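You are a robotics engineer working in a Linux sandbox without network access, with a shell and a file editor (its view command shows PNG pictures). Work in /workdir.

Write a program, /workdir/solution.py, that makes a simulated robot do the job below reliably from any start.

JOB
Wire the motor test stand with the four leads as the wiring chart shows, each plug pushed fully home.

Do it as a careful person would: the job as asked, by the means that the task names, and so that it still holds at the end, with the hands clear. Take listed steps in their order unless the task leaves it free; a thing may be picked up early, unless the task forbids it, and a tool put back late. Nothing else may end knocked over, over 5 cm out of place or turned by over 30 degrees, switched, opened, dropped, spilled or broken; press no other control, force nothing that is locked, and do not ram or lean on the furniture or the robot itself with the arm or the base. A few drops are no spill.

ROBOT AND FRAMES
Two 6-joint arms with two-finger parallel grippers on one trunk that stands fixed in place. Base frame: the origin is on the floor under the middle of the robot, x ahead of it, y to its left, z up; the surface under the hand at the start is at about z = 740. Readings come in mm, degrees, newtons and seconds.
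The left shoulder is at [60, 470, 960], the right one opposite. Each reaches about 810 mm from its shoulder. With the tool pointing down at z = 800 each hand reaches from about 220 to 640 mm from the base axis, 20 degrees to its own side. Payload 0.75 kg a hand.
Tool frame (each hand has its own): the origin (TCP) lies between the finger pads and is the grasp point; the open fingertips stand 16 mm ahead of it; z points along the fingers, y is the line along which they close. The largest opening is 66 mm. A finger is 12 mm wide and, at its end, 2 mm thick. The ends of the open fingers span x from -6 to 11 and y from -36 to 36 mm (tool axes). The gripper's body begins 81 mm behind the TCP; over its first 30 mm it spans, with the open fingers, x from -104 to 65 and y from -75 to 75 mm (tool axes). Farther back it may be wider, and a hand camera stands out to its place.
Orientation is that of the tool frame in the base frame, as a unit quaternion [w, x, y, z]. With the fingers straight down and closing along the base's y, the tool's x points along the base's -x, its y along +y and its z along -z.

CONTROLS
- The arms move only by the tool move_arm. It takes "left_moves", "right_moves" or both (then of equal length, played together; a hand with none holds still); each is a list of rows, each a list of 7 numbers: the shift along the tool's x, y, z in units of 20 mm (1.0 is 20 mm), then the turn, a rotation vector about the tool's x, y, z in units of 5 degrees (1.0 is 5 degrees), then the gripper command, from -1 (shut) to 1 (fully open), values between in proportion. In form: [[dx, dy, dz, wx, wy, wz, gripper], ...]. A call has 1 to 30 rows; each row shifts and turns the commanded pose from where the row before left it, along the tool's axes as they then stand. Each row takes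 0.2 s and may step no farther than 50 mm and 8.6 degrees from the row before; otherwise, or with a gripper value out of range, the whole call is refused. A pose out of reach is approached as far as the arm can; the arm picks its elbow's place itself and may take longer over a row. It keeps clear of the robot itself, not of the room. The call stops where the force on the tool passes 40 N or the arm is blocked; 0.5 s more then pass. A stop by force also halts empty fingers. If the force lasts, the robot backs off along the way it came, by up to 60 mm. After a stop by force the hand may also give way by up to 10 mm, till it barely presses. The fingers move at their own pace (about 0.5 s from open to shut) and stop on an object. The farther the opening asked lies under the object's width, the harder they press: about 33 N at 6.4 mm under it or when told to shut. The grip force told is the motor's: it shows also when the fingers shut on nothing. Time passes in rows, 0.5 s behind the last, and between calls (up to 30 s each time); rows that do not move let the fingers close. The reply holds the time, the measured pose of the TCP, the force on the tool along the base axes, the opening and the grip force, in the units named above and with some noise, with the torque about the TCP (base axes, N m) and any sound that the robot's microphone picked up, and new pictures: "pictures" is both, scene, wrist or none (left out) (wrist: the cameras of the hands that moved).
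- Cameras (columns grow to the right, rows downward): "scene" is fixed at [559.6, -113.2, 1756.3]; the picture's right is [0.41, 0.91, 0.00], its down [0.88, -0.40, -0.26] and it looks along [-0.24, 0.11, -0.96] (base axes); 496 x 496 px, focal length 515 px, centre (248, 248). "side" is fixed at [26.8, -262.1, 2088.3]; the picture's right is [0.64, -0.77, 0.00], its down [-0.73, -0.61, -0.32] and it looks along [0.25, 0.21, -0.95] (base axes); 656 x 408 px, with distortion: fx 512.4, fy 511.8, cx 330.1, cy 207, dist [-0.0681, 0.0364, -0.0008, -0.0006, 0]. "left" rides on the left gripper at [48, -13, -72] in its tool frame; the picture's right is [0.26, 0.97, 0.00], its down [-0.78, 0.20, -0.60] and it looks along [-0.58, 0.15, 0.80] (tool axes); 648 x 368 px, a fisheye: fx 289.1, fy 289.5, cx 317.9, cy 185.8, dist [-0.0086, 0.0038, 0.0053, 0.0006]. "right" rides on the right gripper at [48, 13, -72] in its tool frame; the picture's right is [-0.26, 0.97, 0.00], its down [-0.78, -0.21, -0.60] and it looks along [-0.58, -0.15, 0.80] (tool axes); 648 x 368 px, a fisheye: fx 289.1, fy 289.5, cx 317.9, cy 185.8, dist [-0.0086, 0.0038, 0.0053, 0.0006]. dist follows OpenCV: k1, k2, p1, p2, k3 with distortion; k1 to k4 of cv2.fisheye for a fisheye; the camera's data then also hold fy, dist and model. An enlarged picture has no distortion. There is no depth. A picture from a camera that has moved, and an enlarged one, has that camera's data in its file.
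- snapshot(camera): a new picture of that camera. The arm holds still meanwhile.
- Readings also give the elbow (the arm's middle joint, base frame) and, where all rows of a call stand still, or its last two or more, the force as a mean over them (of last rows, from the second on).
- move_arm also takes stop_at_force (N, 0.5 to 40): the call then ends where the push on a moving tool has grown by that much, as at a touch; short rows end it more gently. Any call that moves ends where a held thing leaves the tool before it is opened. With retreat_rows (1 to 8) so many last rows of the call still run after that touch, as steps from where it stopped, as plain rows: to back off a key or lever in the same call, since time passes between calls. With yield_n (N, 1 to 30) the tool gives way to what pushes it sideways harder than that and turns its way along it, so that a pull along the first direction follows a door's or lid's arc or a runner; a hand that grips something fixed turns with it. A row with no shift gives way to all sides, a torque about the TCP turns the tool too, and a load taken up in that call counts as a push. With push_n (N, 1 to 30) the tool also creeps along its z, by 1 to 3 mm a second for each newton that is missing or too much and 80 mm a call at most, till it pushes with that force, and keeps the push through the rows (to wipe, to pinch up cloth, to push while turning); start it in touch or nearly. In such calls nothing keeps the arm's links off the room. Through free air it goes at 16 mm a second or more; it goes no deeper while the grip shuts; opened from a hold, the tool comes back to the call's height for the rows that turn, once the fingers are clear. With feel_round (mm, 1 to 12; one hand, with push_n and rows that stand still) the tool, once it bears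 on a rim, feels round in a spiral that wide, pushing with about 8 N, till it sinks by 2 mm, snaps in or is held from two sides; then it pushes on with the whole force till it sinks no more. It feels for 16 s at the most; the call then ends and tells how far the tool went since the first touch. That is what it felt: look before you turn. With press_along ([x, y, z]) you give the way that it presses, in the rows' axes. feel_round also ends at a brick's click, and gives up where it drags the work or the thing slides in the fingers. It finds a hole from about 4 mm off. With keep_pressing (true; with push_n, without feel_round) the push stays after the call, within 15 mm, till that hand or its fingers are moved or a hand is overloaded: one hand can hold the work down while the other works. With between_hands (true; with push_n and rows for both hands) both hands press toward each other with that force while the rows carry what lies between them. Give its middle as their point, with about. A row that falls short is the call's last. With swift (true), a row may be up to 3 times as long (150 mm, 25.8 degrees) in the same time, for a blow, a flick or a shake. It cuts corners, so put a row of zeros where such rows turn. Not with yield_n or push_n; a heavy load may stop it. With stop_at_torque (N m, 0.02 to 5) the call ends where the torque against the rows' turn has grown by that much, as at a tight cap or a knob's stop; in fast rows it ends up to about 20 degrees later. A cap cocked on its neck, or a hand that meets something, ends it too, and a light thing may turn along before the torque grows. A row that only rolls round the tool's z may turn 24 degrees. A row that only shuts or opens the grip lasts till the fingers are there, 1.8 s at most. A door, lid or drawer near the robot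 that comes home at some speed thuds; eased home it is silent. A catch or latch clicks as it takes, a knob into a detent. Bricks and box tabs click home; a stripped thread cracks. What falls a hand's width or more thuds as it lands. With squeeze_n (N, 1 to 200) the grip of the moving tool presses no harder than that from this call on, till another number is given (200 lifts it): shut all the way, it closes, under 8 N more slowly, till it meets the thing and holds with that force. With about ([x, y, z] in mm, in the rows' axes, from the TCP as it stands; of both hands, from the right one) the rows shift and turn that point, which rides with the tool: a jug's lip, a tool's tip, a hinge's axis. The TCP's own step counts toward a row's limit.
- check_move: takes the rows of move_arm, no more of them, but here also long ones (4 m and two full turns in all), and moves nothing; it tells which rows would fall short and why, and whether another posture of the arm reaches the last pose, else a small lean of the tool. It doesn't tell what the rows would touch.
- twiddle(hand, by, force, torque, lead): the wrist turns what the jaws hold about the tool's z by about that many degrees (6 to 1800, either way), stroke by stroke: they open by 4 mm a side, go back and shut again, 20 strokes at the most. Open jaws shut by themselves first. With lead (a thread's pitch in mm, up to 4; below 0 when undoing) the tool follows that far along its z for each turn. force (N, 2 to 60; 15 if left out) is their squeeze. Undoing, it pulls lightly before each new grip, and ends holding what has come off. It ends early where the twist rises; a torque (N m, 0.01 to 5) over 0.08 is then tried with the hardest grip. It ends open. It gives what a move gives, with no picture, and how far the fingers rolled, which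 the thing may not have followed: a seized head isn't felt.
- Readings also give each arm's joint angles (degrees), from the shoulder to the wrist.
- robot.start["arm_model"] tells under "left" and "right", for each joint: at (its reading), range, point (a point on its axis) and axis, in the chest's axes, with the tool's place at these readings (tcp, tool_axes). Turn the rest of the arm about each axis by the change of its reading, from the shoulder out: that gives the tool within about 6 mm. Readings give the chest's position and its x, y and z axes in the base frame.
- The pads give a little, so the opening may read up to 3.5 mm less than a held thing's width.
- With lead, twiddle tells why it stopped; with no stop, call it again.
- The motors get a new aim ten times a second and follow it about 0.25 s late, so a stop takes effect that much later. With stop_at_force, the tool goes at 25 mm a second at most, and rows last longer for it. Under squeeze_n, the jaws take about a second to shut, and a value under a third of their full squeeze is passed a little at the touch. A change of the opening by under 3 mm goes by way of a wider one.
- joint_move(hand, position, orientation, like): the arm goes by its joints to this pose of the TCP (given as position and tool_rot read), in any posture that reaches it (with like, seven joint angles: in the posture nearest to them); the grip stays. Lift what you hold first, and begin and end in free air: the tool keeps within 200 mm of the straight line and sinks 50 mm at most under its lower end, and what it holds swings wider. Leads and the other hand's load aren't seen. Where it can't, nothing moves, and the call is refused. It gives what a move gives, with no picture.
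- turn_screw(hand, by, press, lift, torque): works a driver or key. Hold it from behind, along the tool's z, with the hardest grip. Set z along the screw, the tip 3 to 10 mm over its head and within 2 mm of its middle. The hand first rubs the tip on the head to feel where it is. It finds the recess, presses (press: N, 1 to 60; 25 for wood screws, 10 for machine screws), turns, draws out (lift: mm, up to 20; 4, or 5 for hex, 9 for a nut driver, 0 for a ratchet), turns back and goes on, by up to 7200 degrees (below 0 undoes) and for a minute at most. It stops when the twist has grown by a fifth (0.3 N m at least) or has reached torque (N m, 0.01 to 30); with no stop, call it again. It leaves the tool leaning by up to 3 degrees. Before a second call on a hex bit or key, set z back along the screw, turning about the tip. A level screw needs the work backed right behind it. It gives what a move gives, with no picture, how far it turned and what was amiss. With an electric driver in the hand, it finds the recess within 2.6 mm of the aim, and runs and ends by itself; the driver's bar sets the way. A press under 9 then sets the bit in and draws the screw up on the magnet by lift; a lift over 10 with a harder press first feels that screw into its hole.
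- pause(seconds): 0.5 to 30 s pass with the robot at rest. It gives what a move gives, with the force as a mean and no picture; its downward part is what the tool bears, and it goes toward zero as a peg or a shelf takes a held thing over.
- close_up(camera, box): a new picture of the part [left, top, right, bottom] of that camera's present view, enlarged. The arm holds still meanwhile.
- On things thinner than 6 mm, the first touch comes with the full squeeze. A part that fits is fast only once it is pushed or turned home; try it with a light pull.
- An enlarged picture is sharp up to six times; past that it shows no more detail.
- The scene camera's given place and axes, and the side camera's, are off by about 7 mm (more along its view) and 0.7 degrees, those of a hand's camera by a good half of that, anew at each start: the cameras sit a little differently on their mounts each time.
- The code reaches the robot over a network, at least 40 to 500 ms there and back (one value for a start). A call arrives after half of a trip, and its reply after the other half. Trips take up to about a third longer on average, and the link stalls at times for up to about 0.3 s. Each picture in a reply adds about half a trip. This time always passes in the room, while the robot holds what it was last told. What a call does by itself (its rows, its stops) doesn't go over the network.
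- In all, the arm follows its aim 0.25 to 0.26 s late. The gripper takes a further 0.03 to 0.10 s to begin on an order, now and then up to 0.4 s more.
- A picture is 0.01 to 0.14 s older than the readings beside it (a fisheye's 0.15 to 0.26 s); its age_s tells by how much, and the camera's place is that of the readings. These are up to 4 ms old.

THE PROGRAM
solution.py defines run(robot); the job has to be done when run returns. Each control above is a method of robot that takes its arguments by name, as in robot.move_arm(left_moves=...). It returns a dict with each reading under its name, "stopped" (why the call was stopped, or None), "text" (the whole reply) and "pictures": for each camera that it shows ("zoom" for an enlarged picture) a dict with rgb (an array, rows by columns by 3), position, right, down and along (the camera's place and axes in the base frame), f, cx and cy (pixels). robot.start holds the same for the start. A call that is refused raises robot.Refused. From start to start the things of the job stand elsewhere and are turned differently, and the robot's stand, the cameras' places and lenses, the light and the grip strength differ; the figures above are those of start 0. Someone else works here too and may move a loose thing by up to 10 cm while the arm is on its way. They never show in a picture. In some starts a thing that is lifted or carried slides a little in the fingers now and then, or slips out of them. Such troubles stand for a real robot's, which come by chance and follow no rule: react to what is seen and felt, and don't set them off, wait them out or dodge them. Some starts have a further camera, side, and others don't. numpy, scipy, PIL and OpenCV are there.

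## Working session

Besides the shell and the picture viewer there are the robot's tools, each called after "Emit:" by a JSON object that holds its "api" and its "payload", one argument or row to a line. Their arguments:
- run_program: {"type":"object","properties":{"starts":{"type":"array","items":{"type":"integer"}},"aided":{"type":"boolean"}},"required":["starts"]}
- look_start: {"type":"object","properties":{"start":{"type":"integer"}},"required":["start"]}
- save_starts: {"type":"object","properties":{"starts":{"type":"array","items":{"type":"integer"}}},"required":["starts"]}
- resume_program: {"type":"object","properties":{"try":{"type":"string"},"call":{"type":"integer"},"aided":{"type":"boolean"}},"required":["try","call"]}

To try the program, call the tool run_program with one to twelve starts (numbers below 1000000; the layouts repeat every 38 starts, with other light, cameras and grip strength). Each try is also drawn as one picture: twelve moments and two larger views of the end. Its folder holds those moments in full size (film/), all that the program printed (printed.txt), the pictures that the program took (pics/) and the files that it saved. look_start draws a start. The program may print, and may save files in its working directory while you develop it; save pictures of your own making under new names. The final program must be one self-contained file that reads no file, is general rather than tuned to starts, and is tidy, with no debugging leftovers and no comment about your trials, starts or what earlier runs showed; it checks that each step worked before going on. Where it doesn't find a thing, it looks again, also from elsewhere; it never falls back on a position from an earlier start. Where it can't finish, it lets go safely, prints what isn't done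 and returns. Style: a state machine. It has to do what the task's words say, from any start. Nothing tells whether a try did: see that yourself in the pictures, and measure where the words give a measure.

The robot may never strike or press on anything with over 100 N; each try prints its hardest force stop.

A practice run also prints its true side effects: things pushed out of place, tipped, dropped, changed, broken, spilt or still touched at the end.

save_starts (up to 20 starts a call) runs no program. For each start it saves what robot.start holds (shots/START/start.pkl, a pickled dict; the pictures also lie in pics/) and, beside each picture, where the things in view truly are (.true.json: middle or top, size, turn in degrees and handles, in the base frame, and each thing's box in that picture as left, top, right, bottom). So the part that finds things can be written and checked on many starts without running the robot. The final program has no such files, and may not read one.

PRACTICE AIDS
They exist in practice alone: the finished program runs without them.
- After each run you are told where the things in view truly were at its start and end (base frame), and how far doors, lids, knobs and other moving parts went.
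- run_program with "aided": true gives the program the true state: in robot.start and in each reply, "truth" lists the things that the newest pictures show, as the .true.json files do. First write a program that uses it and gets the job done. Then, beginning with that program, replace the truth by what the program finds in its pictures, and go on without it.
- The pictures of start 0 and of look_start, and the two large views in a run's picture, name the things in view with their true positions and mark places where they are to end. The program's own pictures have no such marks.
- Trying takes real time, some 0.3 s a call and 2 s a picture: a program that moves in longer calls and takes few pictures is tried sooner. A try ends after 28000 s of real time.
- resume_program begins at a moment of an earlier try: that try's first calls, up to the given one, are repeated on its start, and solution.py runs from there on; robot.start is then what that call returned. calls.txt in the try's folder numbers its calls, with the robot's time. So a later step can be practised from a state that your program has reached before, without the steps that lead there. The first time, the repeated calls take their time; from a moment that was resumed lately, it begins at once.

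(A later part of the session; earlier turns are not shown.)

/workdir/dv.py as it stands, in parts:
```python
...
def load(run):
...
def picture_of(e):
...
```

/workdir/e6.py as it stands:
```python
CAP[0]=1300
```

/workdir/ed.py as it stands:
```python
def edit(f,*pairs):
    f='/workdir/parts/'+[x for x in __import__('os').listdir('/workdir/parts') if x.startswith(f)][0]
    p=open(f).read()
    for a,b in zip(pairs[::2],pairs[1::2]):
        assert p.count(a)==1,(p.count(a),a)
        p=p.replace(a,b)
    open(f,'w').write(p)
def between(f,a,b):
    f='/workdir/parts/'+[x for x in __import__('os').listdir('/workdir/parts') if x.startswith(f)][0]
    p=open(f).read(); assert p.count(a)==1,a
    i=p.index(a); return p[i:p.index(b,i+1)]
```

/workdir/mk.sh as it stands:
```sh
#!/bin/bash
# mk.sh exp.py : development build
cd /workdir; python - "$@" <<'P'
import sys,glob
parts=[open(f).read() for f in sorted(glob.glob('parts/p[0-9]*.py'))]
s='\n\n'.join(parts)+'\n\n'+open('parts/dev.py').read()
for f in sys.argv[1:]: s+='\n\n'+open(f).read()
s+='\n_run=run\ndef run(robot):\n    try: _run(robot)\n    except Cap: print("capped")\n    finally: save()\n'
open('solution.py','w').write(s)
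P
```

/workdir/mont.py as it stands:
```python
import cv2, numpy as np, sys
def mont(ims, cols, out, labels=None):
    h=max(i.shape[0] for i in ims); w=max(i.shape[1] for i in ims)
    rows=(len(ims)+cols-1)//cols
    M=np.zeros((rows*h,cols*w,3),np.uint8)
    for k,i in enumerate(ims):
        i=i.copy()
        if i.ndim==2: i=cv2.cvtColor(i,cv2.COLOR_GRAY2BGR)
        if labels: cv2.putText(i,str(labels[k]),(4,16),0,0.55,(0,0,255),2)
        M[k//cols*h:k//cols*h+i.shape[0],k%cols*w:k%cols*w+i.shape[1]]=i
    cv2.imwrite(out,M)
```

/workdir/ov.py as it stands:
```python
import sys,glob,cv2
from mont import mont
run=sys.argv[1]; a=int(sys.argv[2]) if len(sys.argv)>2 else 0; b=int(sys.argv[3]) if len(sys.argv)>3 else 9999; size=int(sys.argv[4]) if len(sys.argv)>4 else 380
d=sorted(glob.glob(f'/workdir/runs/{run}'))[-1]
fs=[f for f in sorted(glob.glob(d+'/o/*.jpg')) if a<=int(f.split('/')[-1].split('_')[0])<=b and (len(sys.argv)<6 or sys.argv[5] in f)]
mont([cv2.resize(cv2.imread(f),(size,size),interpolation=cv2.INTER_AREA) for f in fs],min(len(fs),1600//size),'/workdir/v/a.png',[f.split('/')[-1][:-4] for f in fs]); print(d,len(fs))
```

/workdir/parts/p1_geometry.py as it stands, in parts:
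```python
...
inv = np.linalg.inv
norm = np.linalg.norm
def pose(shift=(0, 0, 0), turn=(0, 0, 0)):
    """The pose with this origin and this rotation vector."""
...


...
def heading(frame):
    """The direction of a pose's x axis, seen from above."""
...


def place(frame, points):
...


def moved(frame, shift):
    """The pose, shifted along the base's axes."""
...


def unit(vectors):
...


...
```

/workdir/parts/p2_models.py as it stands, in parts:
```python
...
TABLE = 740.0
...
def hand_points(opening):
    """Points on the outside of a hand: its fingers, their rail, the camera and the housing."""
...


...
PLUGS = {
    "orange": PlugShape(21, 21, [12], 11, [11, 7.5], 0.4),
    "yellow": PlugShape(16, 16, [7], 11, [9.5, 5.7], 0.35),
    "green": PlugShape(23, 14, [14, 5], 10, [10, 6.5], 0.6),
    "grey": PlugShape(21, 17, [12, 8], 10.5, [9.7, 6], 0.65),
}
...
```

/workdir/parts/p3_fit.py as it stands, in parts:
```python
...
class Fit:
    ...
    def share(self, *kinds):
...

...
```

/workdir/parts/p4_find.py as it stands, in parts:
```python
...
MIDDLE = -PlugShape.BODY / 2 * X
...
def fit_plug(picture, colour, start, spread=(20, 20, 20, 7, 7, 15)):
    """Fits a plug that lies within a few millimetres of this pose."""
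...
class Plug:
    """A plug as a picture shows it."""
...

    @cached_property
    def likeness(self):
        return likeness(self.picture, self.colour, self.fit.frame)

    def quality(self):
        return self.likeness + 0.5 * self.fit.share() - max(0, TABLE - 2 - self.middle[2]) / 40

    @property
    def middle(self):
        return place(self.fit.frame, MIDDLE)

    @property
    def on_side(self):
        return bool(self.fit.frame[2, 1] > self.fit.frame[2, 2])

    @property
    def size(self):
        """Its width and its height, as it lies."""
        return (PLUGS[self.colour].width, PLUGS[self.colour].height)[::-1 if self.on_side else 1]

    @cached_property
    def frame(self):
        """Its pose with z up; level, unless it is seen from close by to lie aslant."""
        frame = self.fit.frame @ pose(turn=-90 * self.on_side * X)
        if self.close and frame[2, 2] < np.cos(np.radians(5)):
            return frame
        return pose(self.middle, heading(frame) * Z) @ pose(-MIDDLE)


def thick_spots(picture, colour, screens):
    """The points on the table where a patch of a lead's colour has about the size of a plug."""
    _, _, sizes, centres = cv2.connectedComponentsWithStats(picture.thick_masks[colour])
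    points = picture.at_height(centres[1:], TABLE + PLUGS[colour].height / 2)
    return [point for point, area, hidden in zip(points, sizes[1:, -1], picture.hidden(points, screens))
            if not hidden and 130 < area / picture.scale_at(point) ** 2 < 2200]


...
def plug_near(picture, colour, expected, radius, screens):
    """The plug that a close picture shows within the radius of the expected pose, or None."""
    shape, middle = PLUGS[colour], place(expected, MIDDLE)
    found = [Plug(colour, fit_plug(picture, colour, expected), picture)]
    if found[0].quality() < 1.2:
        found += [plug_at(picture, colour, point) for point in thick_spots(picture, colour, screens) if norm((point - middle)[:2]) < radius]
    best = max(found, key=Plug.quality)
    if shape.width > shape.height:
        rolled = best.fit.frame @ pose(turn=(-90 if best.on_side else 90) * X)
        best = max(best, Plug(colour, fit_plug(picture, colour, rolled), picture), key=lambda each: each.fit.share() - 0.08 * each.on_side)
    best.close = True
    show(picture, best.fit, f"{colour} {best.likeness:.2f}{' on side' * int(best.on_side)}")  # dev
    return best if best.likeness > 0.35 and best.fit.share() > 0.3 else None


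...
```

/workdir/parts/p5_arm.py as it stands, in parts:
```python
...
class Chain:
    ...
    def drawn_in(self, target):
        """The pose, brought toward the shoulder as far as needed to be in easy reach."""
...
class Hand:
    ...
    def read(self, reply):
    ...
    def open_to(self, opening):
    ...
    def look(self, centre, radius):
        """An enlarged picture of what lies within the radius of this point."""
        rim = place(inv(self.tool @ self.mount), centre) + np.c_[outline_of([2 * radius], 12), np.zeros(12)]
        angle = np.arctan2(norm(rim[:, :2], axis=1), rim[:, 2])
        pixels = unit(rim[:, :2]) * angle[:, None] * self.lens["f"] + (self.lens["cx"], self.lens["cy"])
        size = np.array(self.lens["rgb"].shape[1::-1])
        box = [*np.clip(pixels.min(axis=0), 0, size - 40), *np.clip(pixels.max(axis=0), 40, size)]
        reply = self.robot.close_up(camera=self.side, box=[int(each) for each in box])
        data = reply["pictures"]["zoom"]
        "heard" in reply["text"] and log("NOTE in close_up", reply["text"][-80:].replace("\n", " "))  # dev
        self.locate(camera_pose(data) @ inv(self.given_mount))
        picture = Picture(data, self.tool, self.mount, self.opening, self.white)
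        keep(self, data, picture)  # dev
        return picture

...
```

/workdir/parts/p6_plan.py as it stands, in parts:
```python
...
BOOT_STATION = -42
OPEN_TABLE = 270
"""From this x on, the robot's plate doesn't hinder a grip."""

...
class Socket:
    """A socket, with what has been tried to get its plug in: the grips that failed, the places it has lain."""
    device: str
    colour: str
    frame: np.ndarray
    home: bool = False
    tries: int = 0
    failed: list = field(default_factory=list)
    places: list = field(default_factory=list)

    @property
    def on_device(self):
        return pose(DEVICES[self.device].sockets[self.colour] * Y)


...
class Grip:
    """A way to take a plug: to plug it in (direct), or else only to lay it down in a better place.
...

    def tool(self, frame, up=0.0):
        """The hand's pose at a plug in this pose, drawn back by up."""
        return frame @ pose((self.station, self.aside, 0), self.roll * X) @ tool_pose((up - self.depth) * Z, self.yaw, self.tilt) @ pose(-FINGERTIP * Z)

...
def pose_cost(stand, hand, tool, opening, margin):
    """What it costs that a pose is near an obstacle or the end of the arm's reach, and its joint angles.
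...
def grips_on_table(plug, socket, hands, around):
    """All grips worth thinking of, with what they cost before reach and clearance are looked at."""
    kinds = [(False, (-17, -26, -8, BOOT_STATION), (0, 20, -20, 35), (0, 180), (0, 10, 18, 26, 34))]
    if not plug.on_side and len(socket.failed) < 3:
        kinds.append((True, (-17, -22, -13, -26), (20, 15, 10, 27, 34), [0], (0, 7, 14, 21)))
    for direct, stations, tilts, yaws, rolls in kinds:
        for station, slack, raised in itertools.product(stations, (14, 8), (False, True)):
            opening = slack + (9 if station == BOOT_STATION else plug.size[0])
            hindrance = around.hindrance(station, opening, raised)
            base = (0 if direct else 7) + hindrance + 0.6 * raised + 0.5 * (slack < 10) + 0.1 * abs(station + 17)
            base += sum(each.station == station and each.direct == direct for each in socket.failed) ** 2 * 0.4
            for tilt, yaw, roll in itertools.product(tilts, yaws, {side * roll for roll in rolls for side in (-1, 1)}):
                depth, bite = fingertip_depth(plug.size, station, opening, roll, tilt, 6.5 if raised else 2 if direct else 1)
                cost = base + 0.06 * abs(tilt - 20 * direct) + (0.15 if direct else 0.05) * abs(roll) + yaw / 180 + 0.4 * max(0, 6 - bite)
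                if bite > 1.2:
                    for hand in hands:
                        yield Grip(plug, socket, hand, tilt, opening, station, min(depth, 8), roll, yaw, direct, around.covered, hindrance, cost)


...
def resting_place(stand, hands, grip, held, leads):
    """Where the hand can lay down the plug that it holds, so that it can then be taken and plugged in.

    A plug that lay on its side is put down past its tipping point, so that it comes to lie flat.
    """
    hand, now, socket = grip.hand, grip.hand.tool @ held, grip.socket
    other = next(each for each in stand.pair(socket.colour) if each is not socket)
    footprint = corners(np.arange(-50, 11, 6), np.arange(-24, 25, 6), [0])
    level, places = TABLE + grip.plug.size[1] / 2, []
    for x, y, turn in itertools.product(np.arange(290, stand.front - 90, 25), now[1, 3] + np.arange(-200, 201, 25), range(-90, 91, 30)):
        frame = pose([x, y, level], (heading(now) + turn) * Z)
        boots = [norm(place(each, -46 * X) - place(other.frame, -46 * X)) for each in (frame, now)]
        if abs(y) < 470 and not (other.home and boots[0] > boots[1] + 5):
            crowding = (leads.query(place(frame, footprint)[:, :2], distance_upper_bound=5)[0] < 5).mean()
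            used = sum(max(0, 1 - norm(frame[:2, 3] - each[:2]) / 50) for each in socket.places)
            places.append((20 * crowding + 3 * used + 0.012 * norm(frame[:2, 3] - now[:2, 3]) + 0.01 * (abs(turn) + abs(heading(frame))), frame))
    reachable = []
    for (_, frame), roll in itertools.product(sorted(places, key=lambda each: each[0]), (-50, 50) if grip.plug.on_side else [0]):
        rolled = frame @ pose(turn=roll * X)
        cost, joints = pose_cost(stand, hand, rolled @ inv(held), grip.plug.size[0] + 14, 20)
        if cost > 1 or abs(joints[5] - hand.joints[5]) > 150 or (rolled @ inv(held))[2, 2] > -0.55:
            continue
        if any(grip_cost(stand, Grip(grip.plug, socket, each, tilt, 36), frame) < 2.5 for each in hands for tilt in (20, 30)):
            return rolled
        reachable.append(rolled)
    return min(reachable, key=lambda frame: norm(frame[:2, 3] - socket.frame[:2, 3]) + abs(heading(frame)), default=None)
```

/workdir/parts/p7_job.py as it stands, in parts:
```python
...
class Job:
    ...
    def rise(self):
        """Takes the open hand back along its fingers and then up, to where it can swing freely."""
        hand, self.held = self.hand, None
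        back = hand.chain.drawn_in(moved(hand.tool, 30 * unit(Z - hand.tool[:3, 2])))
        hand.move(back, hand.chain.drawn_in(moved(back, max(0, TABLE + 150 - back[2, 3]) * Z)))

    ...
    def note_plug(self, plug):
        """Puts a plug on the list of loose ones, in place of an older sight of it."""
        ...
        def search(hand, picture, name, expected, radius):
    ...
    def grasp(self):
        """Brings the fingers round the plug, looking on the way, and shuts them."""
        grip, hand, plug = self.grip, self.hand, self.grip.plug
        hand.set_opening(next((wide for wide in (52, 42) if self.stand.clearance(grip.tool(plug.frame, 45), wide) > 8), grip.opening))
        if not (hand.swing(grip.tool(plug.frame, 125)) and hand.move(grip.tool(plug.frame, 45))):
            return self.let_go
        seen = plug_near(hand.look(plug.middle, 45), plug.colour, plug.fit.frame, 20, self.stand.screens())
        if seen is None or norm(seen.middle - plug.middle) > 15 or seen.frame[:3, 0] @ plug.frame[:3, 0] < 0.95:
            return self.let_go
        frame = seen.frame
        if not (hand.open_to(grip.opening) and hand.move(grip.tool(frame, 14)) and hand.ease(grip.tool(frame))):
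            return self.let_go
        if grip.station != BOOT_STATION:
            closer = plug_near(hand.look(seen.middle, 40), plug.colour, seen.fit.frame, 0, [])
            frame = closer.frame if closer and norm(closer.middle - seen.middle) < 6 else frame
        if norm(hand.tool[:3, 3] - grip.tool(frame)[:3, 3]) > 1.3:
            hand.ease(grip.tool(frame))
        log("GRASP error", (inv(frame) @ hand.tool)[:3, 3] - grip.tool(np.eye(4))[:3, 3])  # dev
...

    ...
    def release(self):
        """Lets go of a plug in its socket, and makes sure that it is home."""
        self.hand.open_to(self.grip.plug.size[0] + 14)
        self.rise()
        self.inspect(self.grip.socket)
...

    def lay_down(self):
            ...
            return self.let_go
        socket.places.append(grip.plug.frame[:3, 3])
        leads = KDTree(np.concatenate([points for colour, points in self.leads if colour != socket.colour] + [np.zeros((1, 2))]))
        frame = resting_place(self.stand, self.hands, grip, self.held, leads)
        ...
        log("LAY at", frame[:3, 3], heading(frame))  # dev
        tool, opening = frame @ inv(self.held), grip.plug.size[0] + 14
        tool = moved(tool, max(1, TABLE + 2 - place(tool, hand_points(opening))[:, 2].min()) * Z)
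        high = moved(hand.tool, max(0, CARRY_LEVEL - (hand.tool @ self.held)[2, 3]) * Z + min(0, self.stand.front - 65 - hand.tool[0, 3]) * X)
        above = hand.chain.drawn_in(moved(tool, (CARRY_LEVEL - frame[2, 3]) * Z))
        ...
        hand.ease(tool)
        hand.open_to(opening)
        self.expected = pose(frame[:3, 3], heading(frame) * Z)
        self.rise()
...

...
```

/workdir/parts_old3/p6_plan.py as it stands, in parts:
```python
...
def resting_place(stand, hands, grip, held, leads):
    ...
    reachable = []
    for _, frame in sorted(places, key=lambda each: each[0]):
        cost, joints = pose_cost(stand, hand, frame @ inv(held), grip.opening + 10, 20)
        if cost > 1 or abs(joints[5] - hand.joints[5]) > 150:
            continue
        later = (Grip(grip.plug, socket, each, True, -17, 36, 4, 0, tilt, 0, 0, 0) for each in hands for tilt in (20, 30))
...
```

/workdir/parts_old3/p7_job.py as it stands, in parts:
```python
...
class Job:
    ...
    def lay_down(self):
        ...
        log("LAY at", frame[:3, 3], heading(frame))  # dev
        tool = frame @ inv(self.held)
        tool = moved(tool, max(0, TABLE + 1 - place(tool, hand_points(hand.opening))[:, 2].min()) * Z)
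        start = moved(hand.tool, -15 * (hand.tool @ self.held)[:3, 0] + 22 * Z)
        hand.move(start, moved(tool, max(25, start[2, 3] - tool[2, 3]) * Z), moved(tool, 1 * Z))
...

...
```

```bash
cd /workdir && grep -E 'grey 0\.[0-9]+( on side)?: share|^LAY|PLAN grey|held: ' runs/030_start49/log.txt | sed -n 4,70p | cut -c1-135 | sed 's/  */ /g'; python ov.py 030_start49 42 73 260
```

```text
 [26] grey 0.83: share 0.79 n 305 cost 0.0 [ 425.7 -103.3 748.7] hd -86.1 [ 0.2 -0.3]
 [27] grey 0.81: share 0.72 n 313 cost 0.0 [ 425.1 -103.2 749.2] hd -86.1 [-0. -0.1]
 [28] held: share 0.79 n 256 cost 0.2 [417.5 -94.3 811.1] hd -85.5 [ 6.2 -0.4]
 PLAN grey [347. 255. 736.] -> jog b t0f0 left direct st -17 op 35 dep 4.8 roll 0 tilt 20 yaw 0 hind 0.0 cost 0.0 post -1.8 
 [42] grey 0.53 on side: share 0.74 n 165 cost 1.5 [339.7 248.8 748.7] hd -83.0 [91.4 -0.6]
 PLAN grey [338. 266. 748.] -> jog b t0f0 left SHIFT st -17 op 31 dep 8.0 roll 0 tilt 0 yaw 0 hind 0.0 cost 7.0 post -3.0 close
 [43] grey 0.94 on side: share 0.65 n 267 cost 1.4 [333.1 280. 747.2] hd 96.9 [89.2 1.8]
 [44] grey 0.79 on side: share 0.81 n 148 cost 0.5 [335.2 282.6 748.4] hd 97.0 [90. 0.1]
 PLAN grey [337. 266. 748.] -> jog b t1f1 left SHIFT st -17 op 31 dep 8.0 roll 0 tilt 0 yaw 0 hind 0.0 cost 7.4 post -2.2 close
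 [45] grey 0.87 on side: share 0.78 n 300 cost 0.1 [331.5 287.3 749.2] hd 97.0 [90.4 0.5]
 [46] grey 0.90 on side: share 0.73 n 331 cost 0.0 [331.4 287.8 749.5] hd 97.0 [90.5 0.4]
LAY at [365. 181.85 750.5 ] 37.393543122430756
 [47] grey 0.88 on side: share 0.91 n 203 cost 18.2 [298. 206.1 751.8] hd 92.4 [56.9 -0.5]
 PLAN grey [299. 189. 752.] -> jog b t2f0 left SHIFT st -17 op 31 dep 2.2 roll 26 tilt 0 yaw 0 hind 0.0 cost 8.4 post -3.0 close
 [48] grey 0.96 on side: share 0.81 n 304 cost 0.1 [294.5 211.3 752.2] hd 92.4 [56.9 0.5]
 [49] grey 0.96 on side: share 0.83 n 348 cost 0.0 [294.4 211.6 752.4] hd 92.4 [56.9 0.4]
LAY at [340. 177.82 750.5 ] 2.902866308445723
 [50] grey 0.89 on side: share 0.93 n 160 cost 1.9 [331.3 196.9 748.8] hd 23.3 [90.2 0.4]
 PLAN grey [316. 190. 749.] -> jog b t3f0 left SHIFT st -17 op 31 dep 8.0 roll 0 tilt 0 yaw 0 hind 0.0 cost 7.0 post -3.0 close
 [51] grey 0.91 on side: share 0.87 n 303 cost 0.0 [331.4 201.1 749.6] hd 23.4 [90.1 0.4]
 [52] grey 0.88 on side: share 0.76 n 331 cost 0.0 [331.7 201.1 749.4] hd 23.3 [90.1 0.5]
LAY at [340. 147.23 750.5 ] -6.6449388867007855
 [53] grey 0.91 on side: share 0.94 n 201 cost 5.8 [314.9 183.4 751.5] hd 18.4 [47.8 0.1]
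 PLAN grey [299. 178. 752.] -> jog b t4f0 left SHIFT st -17 op 31 dep 8.0 roll 0 tilt 0 yaw 0 hind 0.0 cost 7.0 post -3.0 close
 [54] grey 0.73 on side: share 0.84 n 308 cost 47.0 [313.4 187.7 751.3] hd 18.1 [47.4 0.5]
 [55] grey 0.72 on side: share 0.42 n 298 cost 4.8 [313.9 187.6 751.8] hd 18.1 [62.7 0.7]
LAY at [365. 241.91 750.5 ] 17.015445068287484
 [56] grey 0.91: share 0.66 n 189 cost 0.4 [353.8 223.7 754.8] hd -21.8 [ 1.7 -2. ]
 PLAN grey [338. 230. 754.] -> jog b t5f0 left direct st -17 op 35 dep 4.8 roll 0 tilt 20 yaw 0 hind 0.0 cost 0.0 post -2.8 close
 [57] grey 0.94 on side: share 0.89 n 290 cost 12.7 [353.4 224.1 753.3] hd -21.9 [59.8 0.2]
 [58] grey 0.88 on side: share 0.78 n 309 cost 1.3 [353.2 225. 752.9] hd -19.0 [52.2 0.5]
 [59] held: share 0.30 n 254 cost 47.9 [344.1 228.1 809.9] hd -19.5 [-10.5 -0.3]
LAY at [365. 153.97 748.5 ] -18.582124784131747
 [60] grey 0.87: share 0.77 n 187 cost 0.3 [356. 163.9 745.5] hd -50.5 [1.2 1. ]
 PLAN grey [345. 177. 746.] -> jog b t6f1 left direct st -17 op 35 dep 4.8 roll 0 tilt 20 yaw 0 hind 0.0 cost 0.4 post -2.0 close
 [61] grey 0.86: share 0.80 n 319 cost 0.1 [355.9 163.7 747.6] hd -50.6 [-0. -0.3]
 [62] grey 0.87 on side: share 0.37 n 367 cost 2.8 [350.3 176.4 750.4] hd -34.9 [121.1 -1.2]
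 [63] held: share 0.64 n 352 cost 1.7 [343.6 186.7 806.9] hd -47.6 [1.4 0.4]
LAY at [340. 111.72 748.5 ] -47.59868645776461
 [64] grey 0.83 on side: share 0.88 n 176 cost 13.7 [274.8 148.9 751.1] hd 47.0 [59.6 0.4]
 PLAN grey [263. 136. 751.] -> jog b t7f2 left SHIFT st -17 op 31 dep 4.4 roll 18 tilt 0 yaw 0 hind 0.0 cost 7.9 post -1.4 close
 [65] grey 0.86 on side: share 0.87 n 304 cost 0.1 [274.3 153.7 752.3] hd 46.9 [59.3 0.2]
 [66] grey 0.83 on side: share 0.76 n 331 cost 0.0 [274.4 153.8 752.6] hd 46.8 [59.1 0.4]
LAY at [290. 255.45 750.5 ] 47.49584636524802
 [67] grey 0.89 on side: share 0.82 n 175 cost 3.8 [286.6 248.1 748.9] hd 29.6 [85.6 1.2]
 PLAN grey [272. 240. 749.] -> jog b t8f0 left SHIFT st -17 op 31 dep 8.0 roll 0 tilt 0 yaw 0 hind 0.0 cost 7.0 post -3.0 close
 [68] grey 0.90 on side: share 0.89 n 293 cost 0.0 [287. 251.9 750.1] hd 29.5 [85.2 0.5]
 [69] grey 0.86 on side: share 0.82 n 338 cost 0.0 [287.1 252.1 750.4] hd 29.5 [85.2 0.4]
LAY at [315. 325.14 750.5 ] 29.63175431464701
 [70] grey 0.90 on side: share 0.85 n 175 cost 1.2 [307.2 325.8 748.9] hd 26.1 [86.4 0.8]
 PLAN grey [292. 318. 749.] -> jog b t9f0 left SHIFT st -17 op 31 dep 8.0 roll 0 tilt 0 yaw 0 hind 0.0 cost 7.0 post -3.0 close
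 [71] grey 0.87 on side: share 0.87 n 295 cost 0.0 [307. 329.3 749.9] hd 26.1 [86.2 0.5]
 [72] grey 0.85 on side: share 0.77 n 337 cost 0.0 [307.2 329.1 750.2] hd 26.0 [86.1 0.4]
LAY at [365. 328.91 750.5 ] 26.724103514638138
 [73] grey 0.85 on side: share 0.83 n 198 cost 1.2 [361.8 304.2 750.3] hd -16.3 [71.9 1.1]
 [77] held: share 0.83 n 295 cost 0.0 [ 361.5 -366.2 812.1] hd -93.6 [ 0.6 -0.1]
 [92] held: share 0.86 n 287 cost 0.1 [338.5 120.4 810.4] hd 57.7 [-0.3 0.1]
 [108] held: share 0.84 n 224 cost 0.0 [ 318.8 -239.7 806.7] hd -102.5 [0.4 0. ]
 [132] held: share 0.85 n 226 cost 0.1 [360.7 220.5 806.8] hd 79.1 [-0.2 0.5]
 [157] held: share 0.80 n 252 cost 0.0 [ 271.7 -276.2 807.5] hd -78.7 [ 0. -0.2]
 [183] held: share 0.76 n 224 cost 0.0 [273.9 242. 808.5] hd 81.3 [0. 0.4]
/workdir/runs/030_start49 32
```

View /workdir/v/a.png

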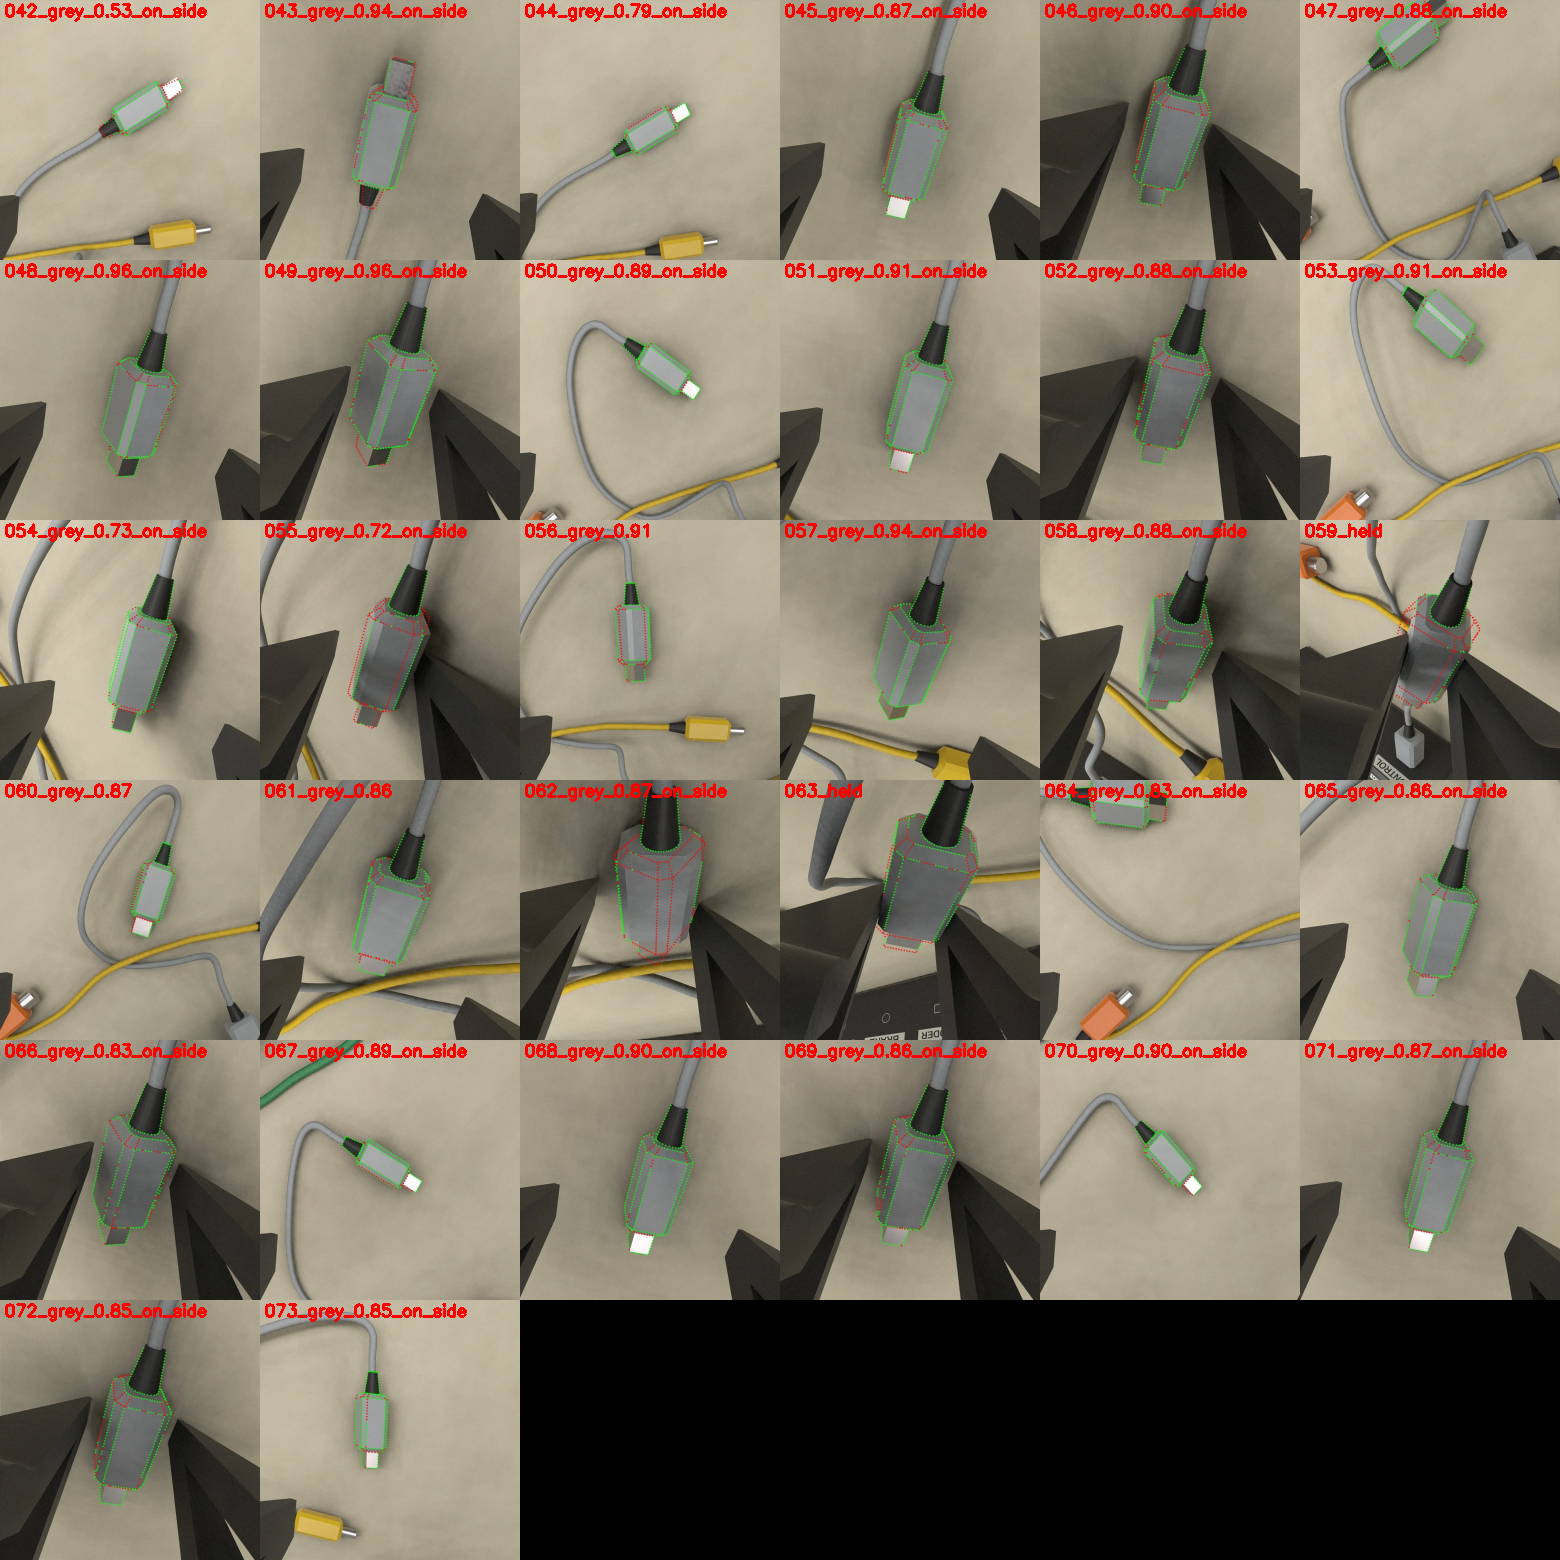

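```bash
cd /workdir && cp -r parts parts_old5 && grep -c 'on side' runs/02[0-9]*/log.txt runs/030*/log.txt 2>/dev/null | grep -v ':0' | tr '\n' ' '; grep -h -E '^  \[[0-9]+\] (grey|green|orange|yellow) ' runs/02[5-9]*/log.txt runs/030*/log.txt | grep -v 'on side' | python -c "
import sys,re,numpy as np
v=[(float(re.search(r'share (\S+)',l)[1]),*map(float,re.findall(r'\[([^\[]*)\]\$',l.strip())[0].split())) for l in sys.stdin]
v=np.array(v); print(len(v)); print(np.percentile(v[:,0],[1,3,10,50])); print((abs(v[:,1])>5).sum(),(abs(v[:,1])>15).sum(),(abs(v[:,1])>25).sum(),(abs(v[:,2])>5).sum()); print(v[abs(v[:,1])>12])"
```

```text
runs/020_start2/log.txt:2 runs/020_start9/log.txt:14 runs/022_start15/log.txt:1 runs/030_start49/log.txt:27 377
[0.    0.5   0.716 0.88 ]
9 3 1 4
[[ 7.20e-01  3.72e+01 -2.80e+00]
 [ 8.00e-01 -2.34e+01 -2.80e+00]
 [ 3.00e-02 -2.34e+01 -9.00e-01]]
```

```bash
cd /workdir && python - <<'P'
from ed import *
edit('p4', between('p4','    @property\n    def on_side','    @property\n    def size'),
'''    @property
    def roll(self):
        """How far it is rolled about its length; at 0 and at 180 it lies flat."""
        return np.degrees(np.arctan2(*self.fit.frame[2, 1:3])) % 180

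    @property
    def on_side(self):
        return bool(PLUGS[self.colour].width > PLUGS[self.colour].height and abs(self.roll - 90) < 55)

''',
between('p4','        """Its pose with z up;','\n\ndef thick_spots'),
'''        """Its pose without the roll; level, unless it is seen from close by to point up or down."""
        pitch = np.degrees(np.arcsin(-self.fit.frame[2, 0]))
        return pose(self.middle, heading(self.fit.frame) * Z) @ pose(turn=pitch * (self.close and abs(pitch) > 5) * Y) @ pose(-MIDDLE)
''',
between('p4','        rolled = best.fit.frame @','    best.close = True'),
'''        rolled = [Plug(colour, fit_plug(picture, colour, best.frame @ pose(turn=roll * X)), picture) for roll in (0, 55, 90, 125)]
        best = max(best, *rolled, key=lambda each: each.fit.share() - 0.08 * each.on_side)
''')
edit('p5','''        """An enlarged picture of what lies within the radius of this point."""
''','''        """An enlarged picture of what lies within the radius of this point. Pictures come late, so the arm settles first."""
        self.read(self.robot.pause(seconds=0.5))
''')
edit('p6','''the grips that failed, the places it has lain."""''','''the grips that failed, the places it has lain, the ways it was rolled over."""''',
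'''    places: list = field(default_factory=list)
''','''    places: list = field(default_factory=list)
    turnovers: list = field(default_factory=list)
''',
'''OPEN_TABLE = 270
''','''MOST_ROLL = 50
OPEN_TABLE = 270
''',
'''    def tool(self, frame, up=0.0):
''','''    @property
    def turnover(self):
        """The roll that lays the plug flat, against the way that the hand leans as it takes it."""
        return (180 * (self.roll < 0) - self.plug.roll) * self.plug.on_side

    @property
    def loose_opening(self):
        """The opening that lets the plug go."""
        return 16 if self.station == BOOT_STATION else self.plug.size[0] + 14

    def tool(self, frame, up=0.0):
''',
'''    if not plug.on_side and len(socket.failed) < 3:
''','''    if plug.on_side:
        kinds = [(False, [BOOT_STATION], (0, 15, -15, 28), (0, 180), (10, 22, 34, 42))]
    elif len(socket.failed) < 3:
''',
'''                if bite > 1.2:
                    for hand in hands:
                        yield Grip(plug, socket, hand, tilt, opening, station, min(depth, 8), roll, yaw, direct, around.covered, hindrance, cost)
''','''                for hand in hands if bite > 1.2 else []:
                    grip = Grip(plug, socket, hand, tilt, opening, station, min(depth, 8), roll, yaw, direct, around.covered, hindrance, cost)
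                    if plug.on_side:
                        grip.cost += 0.15 * max(0, abs(grip.turnover + roll) - MOST_ROLL) + 4 * socket.turnovers.count(roll < 0)
                    yield grip
''',
'''    A plug that lay on its side is put down past its tipping point, so that it comes to lie flat.
''','''    A plug that lay on its side is held by its round boot, and is rolled over on the way.
''',
'''    for (_, frame), roll in itertools.product(sorted(places, key=lambda each: each[0]), (-50, 50) if grip.plug.on_side else [0]):
        rolled = frame @ pose(turn=roll * X)
        cost, joints = pose_cost(stand, hand, rolled @ inv(held), grip.plug.size[0] + 14, 20)
''','''    for _, frame in sorted(places, key=lambda each: each[0]):
        rolled = frame @ pose(turn=np.clip(grip.turnover, -MOST_ROLL - grip.roll, MOST_ROLL - grip.roll) * X)
        cost, joints = pose_cost(stand, hand, rolled @ inv(held), grip.loose_opening, 20)
''')
edit('p7','''        back = hand.chain.drawn_in(moved(hand.tool, 30 * unit(Z - hand.tool[:3, 2])))
''','''        across, along = hand.tool[:3, 1:3].T
        back = hand.chain.drawn_in(moved(hand.tool, 30 * unit(Z - across[2] * across - along)))
''',
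'''        frame = seen.frame
        if not (hand.open_to''','''        if seen.on_side != plug.on_side:
            self.note_plug(seen)
            self.rise()
            return self.choose
        frame = seen.frame
        if not (hand.open_to''',
'''            frame = closer.frame if closer and norm(closer.middle - seen.middle) < 6 else frame
''','''            frame = closer.frame if closer and closer.fit.share() > 0.5 and not closer.on_side and norm(closer.middle - seen.middle) < 6 else frame
''',
'''        self.hand.open_to(self.grip.plug.size[0] + 14)
''','''        self.hand.open_to(self.grip.loose_opening)
''',
'''        socket.places.append(grip.plug.frame[:3, 3])
        leads =''','''        if grip.plug.on_side:
            socket.turnovers.append(grip.roll < 0)
        else:
            socket.places.append(grip.plug.frame[:3, 3])
        leads =''',
'''        tool, opening = frame @ inv(self.held), grip.plug.size[0] + 14
        tool = moved(tool, max(1, TABLE + 2 - place(tool, hand_points(opening))[:, 2].min()) * Z)
''','''        tool = frame @ inv(self.held)
        tool = moved(tool, max(1, TABLE + 2 - place(tool, hand_points(grip.loose_opening))[:, 2].min()) * Z)
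''',
'''        hand.open_to(opening)
        self.expected''','''        hand.open_to(grip.loose_opening)
        self.expected''')
P
./mk.sh e6.py && python -c "import solution" && cat dv.py | head -40
```

```text
import pickle,sys,glob,time
for f in sorted(glob.glob('/workdir/parts/p[0-9]*.py')): exec(compile(open(f).read(),f,'exec'))
from mont import mont
from scipy.optimize import least_squares
np.set_printoptions(precision=2,suppress=True,linewidth=160)
def campose(c):
    T=np.eye(4); T[:3,:3]=Rotation.from_matrix(np.array([c['right'],c['down'],c['along']]).T).as_matrix(); T[:3,3]=c['position']; return T
def toolpose(c):
    T=np.eye(4); T[:3,:3]=c['R']; T[:3,3]=c['p']; return T
def draw(pic,marks,conf=None,size=648,im=None):
    if im is None: im=(255*(pic.rgb[...,::-1]/255)**.8).astype(np.uint8).copy()
    for i,p in enumerate(marks.pixels):
        cv2.circle(im,(int(p[0]*16),int(p[1]*16)),int(18*(648/size)**.7),(0,255,0) if conf is None or conf[i]>.5 else (0,0,255),-1,cv2.LINE_AA,4)
    return cv2.resize(im,(size,size),interpolation=cv2.INTER_AREA)
def load(run):
    d=sorted(glob.glob(f'/workdir/runs/{run}'))[-1]; return pickle.load(open(d+'/log.pkl','rb'))
def picture_of(e):
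    return Picture(dict(rgb=cv2.imdecode(e['jpg'],1),f=e['f'],cx=e['cx'],cy=e['cy']),e['tool'],e['mount'],e['w'],e['white'])
def true_plugs(k):
    import json
    T=[t for f in glob.glob(f'/workdir/shots/{k}/pics/*.true.json') for t in json.load(open(f))['things']]
    return list({(t['name'],tuple(t['centre'])):(t['name'].split()[0],pose(t['centre'],(t['yaw']+90)*Z)@pose(11.5*X)) for t in T if 'plug' in t['name']}.values())
```

```bash
cd /workdir && python - <<'P'
from ed import *
edit('p4','''    best.close = True
''','',
'''    return best if best.likeness > 0.35 and best.fit.share() > 0.3 else None''','''    return Plug(colour, best.fit, picture, True) if best.likeness > 0.35 and best.fit.share() > 0.3 else None''')
P
cat > t15.py <<'P'
exec(open('dv.py').read())
def show(*a): pass
import re
for run in sorted(glob.glob('runs/030*')):
    LOG,_=load(run[5:]); out=[]; t=time.time(); n=0
    for i,e in enumerate(LOG):
        for tag,fr,sh in e['fits']:
            if re.match(r'(grey|green) ',tag):
                p=plug_near(picture_of(e),tag.split()[0],fr,20,[]); n+=1
                if p is None or p.on_side or 'side' in tag or 12<p.roll<168: out.append(f"{i}:{tag[:3]}{'S' if 'side' in tag else ''} {sh:.2f}->"+('None' if p is None else f'{p.roll:.0f}/{p.fit.share():.2f}'))
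    print(run,n,'%.1f'%((time.time()-t)/n),out)
P
python t15.py
```

```text
runs/030_start14 16 0.2 ['91:gre 0.05->None']
runs/030_start16 14 0.2 ['41:gre 0.00->None']
runs/030_start18 13 0.2 []
runs/030_start19 12 0.2 []
runs/030_start20 15 0.2 []
runs/030_start21 12 0.2 []
runs/030_start43 14 0.2 ['43:gre 0.00->None']
runs/030_start49 44 0.2 ['42:greS 0.74->93/0.77', '43:greS 0.65->90/0.84', '44:greS 0.81->90/0.84', '45:greS 0.78->90/0.77', '46:greS 0.73->91/0.73', '47:greS 0.91->57/0.90', '48:greS 0.81->57/0.81', '49:greS 0.83->57/0.82', '50:greS 0.93->90/0.94', '51:greS 0.87->90/0.86', '52:greS 0.76->90/0.75', '53:greS 0.94->48/0.93', '54:greS 0.84->47/0.85', '55:greS 0.42->63/0.42', '56:gre 0.66->60/0.83', '57:greS 0.89->60/0.88', '58:greS 0.78->52/0.77', '62:greS 0.37->0/0.72', '64:greS 0.88->60/0.87', '65:greS 0.87->59/0.87', '66:greS 0.76->59/0.75', '67:greS 0.82->86/0.82', '68:greS 0.89->85/0.88', '69:greS 0.82->85/0.81', '70:greS 0.85->86/0.85', '71:greS 0.87->86/0.86', '72:greS 0.77->86/0.76', '73:greS 0.83->72/0.82']
```

```bash
cd /workdir && ./mk.sh e6.py && python -c "import solution" && df -h /workdir | tail -1
```

```text
/dev/vda        252G   11G   71G  14% /
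```

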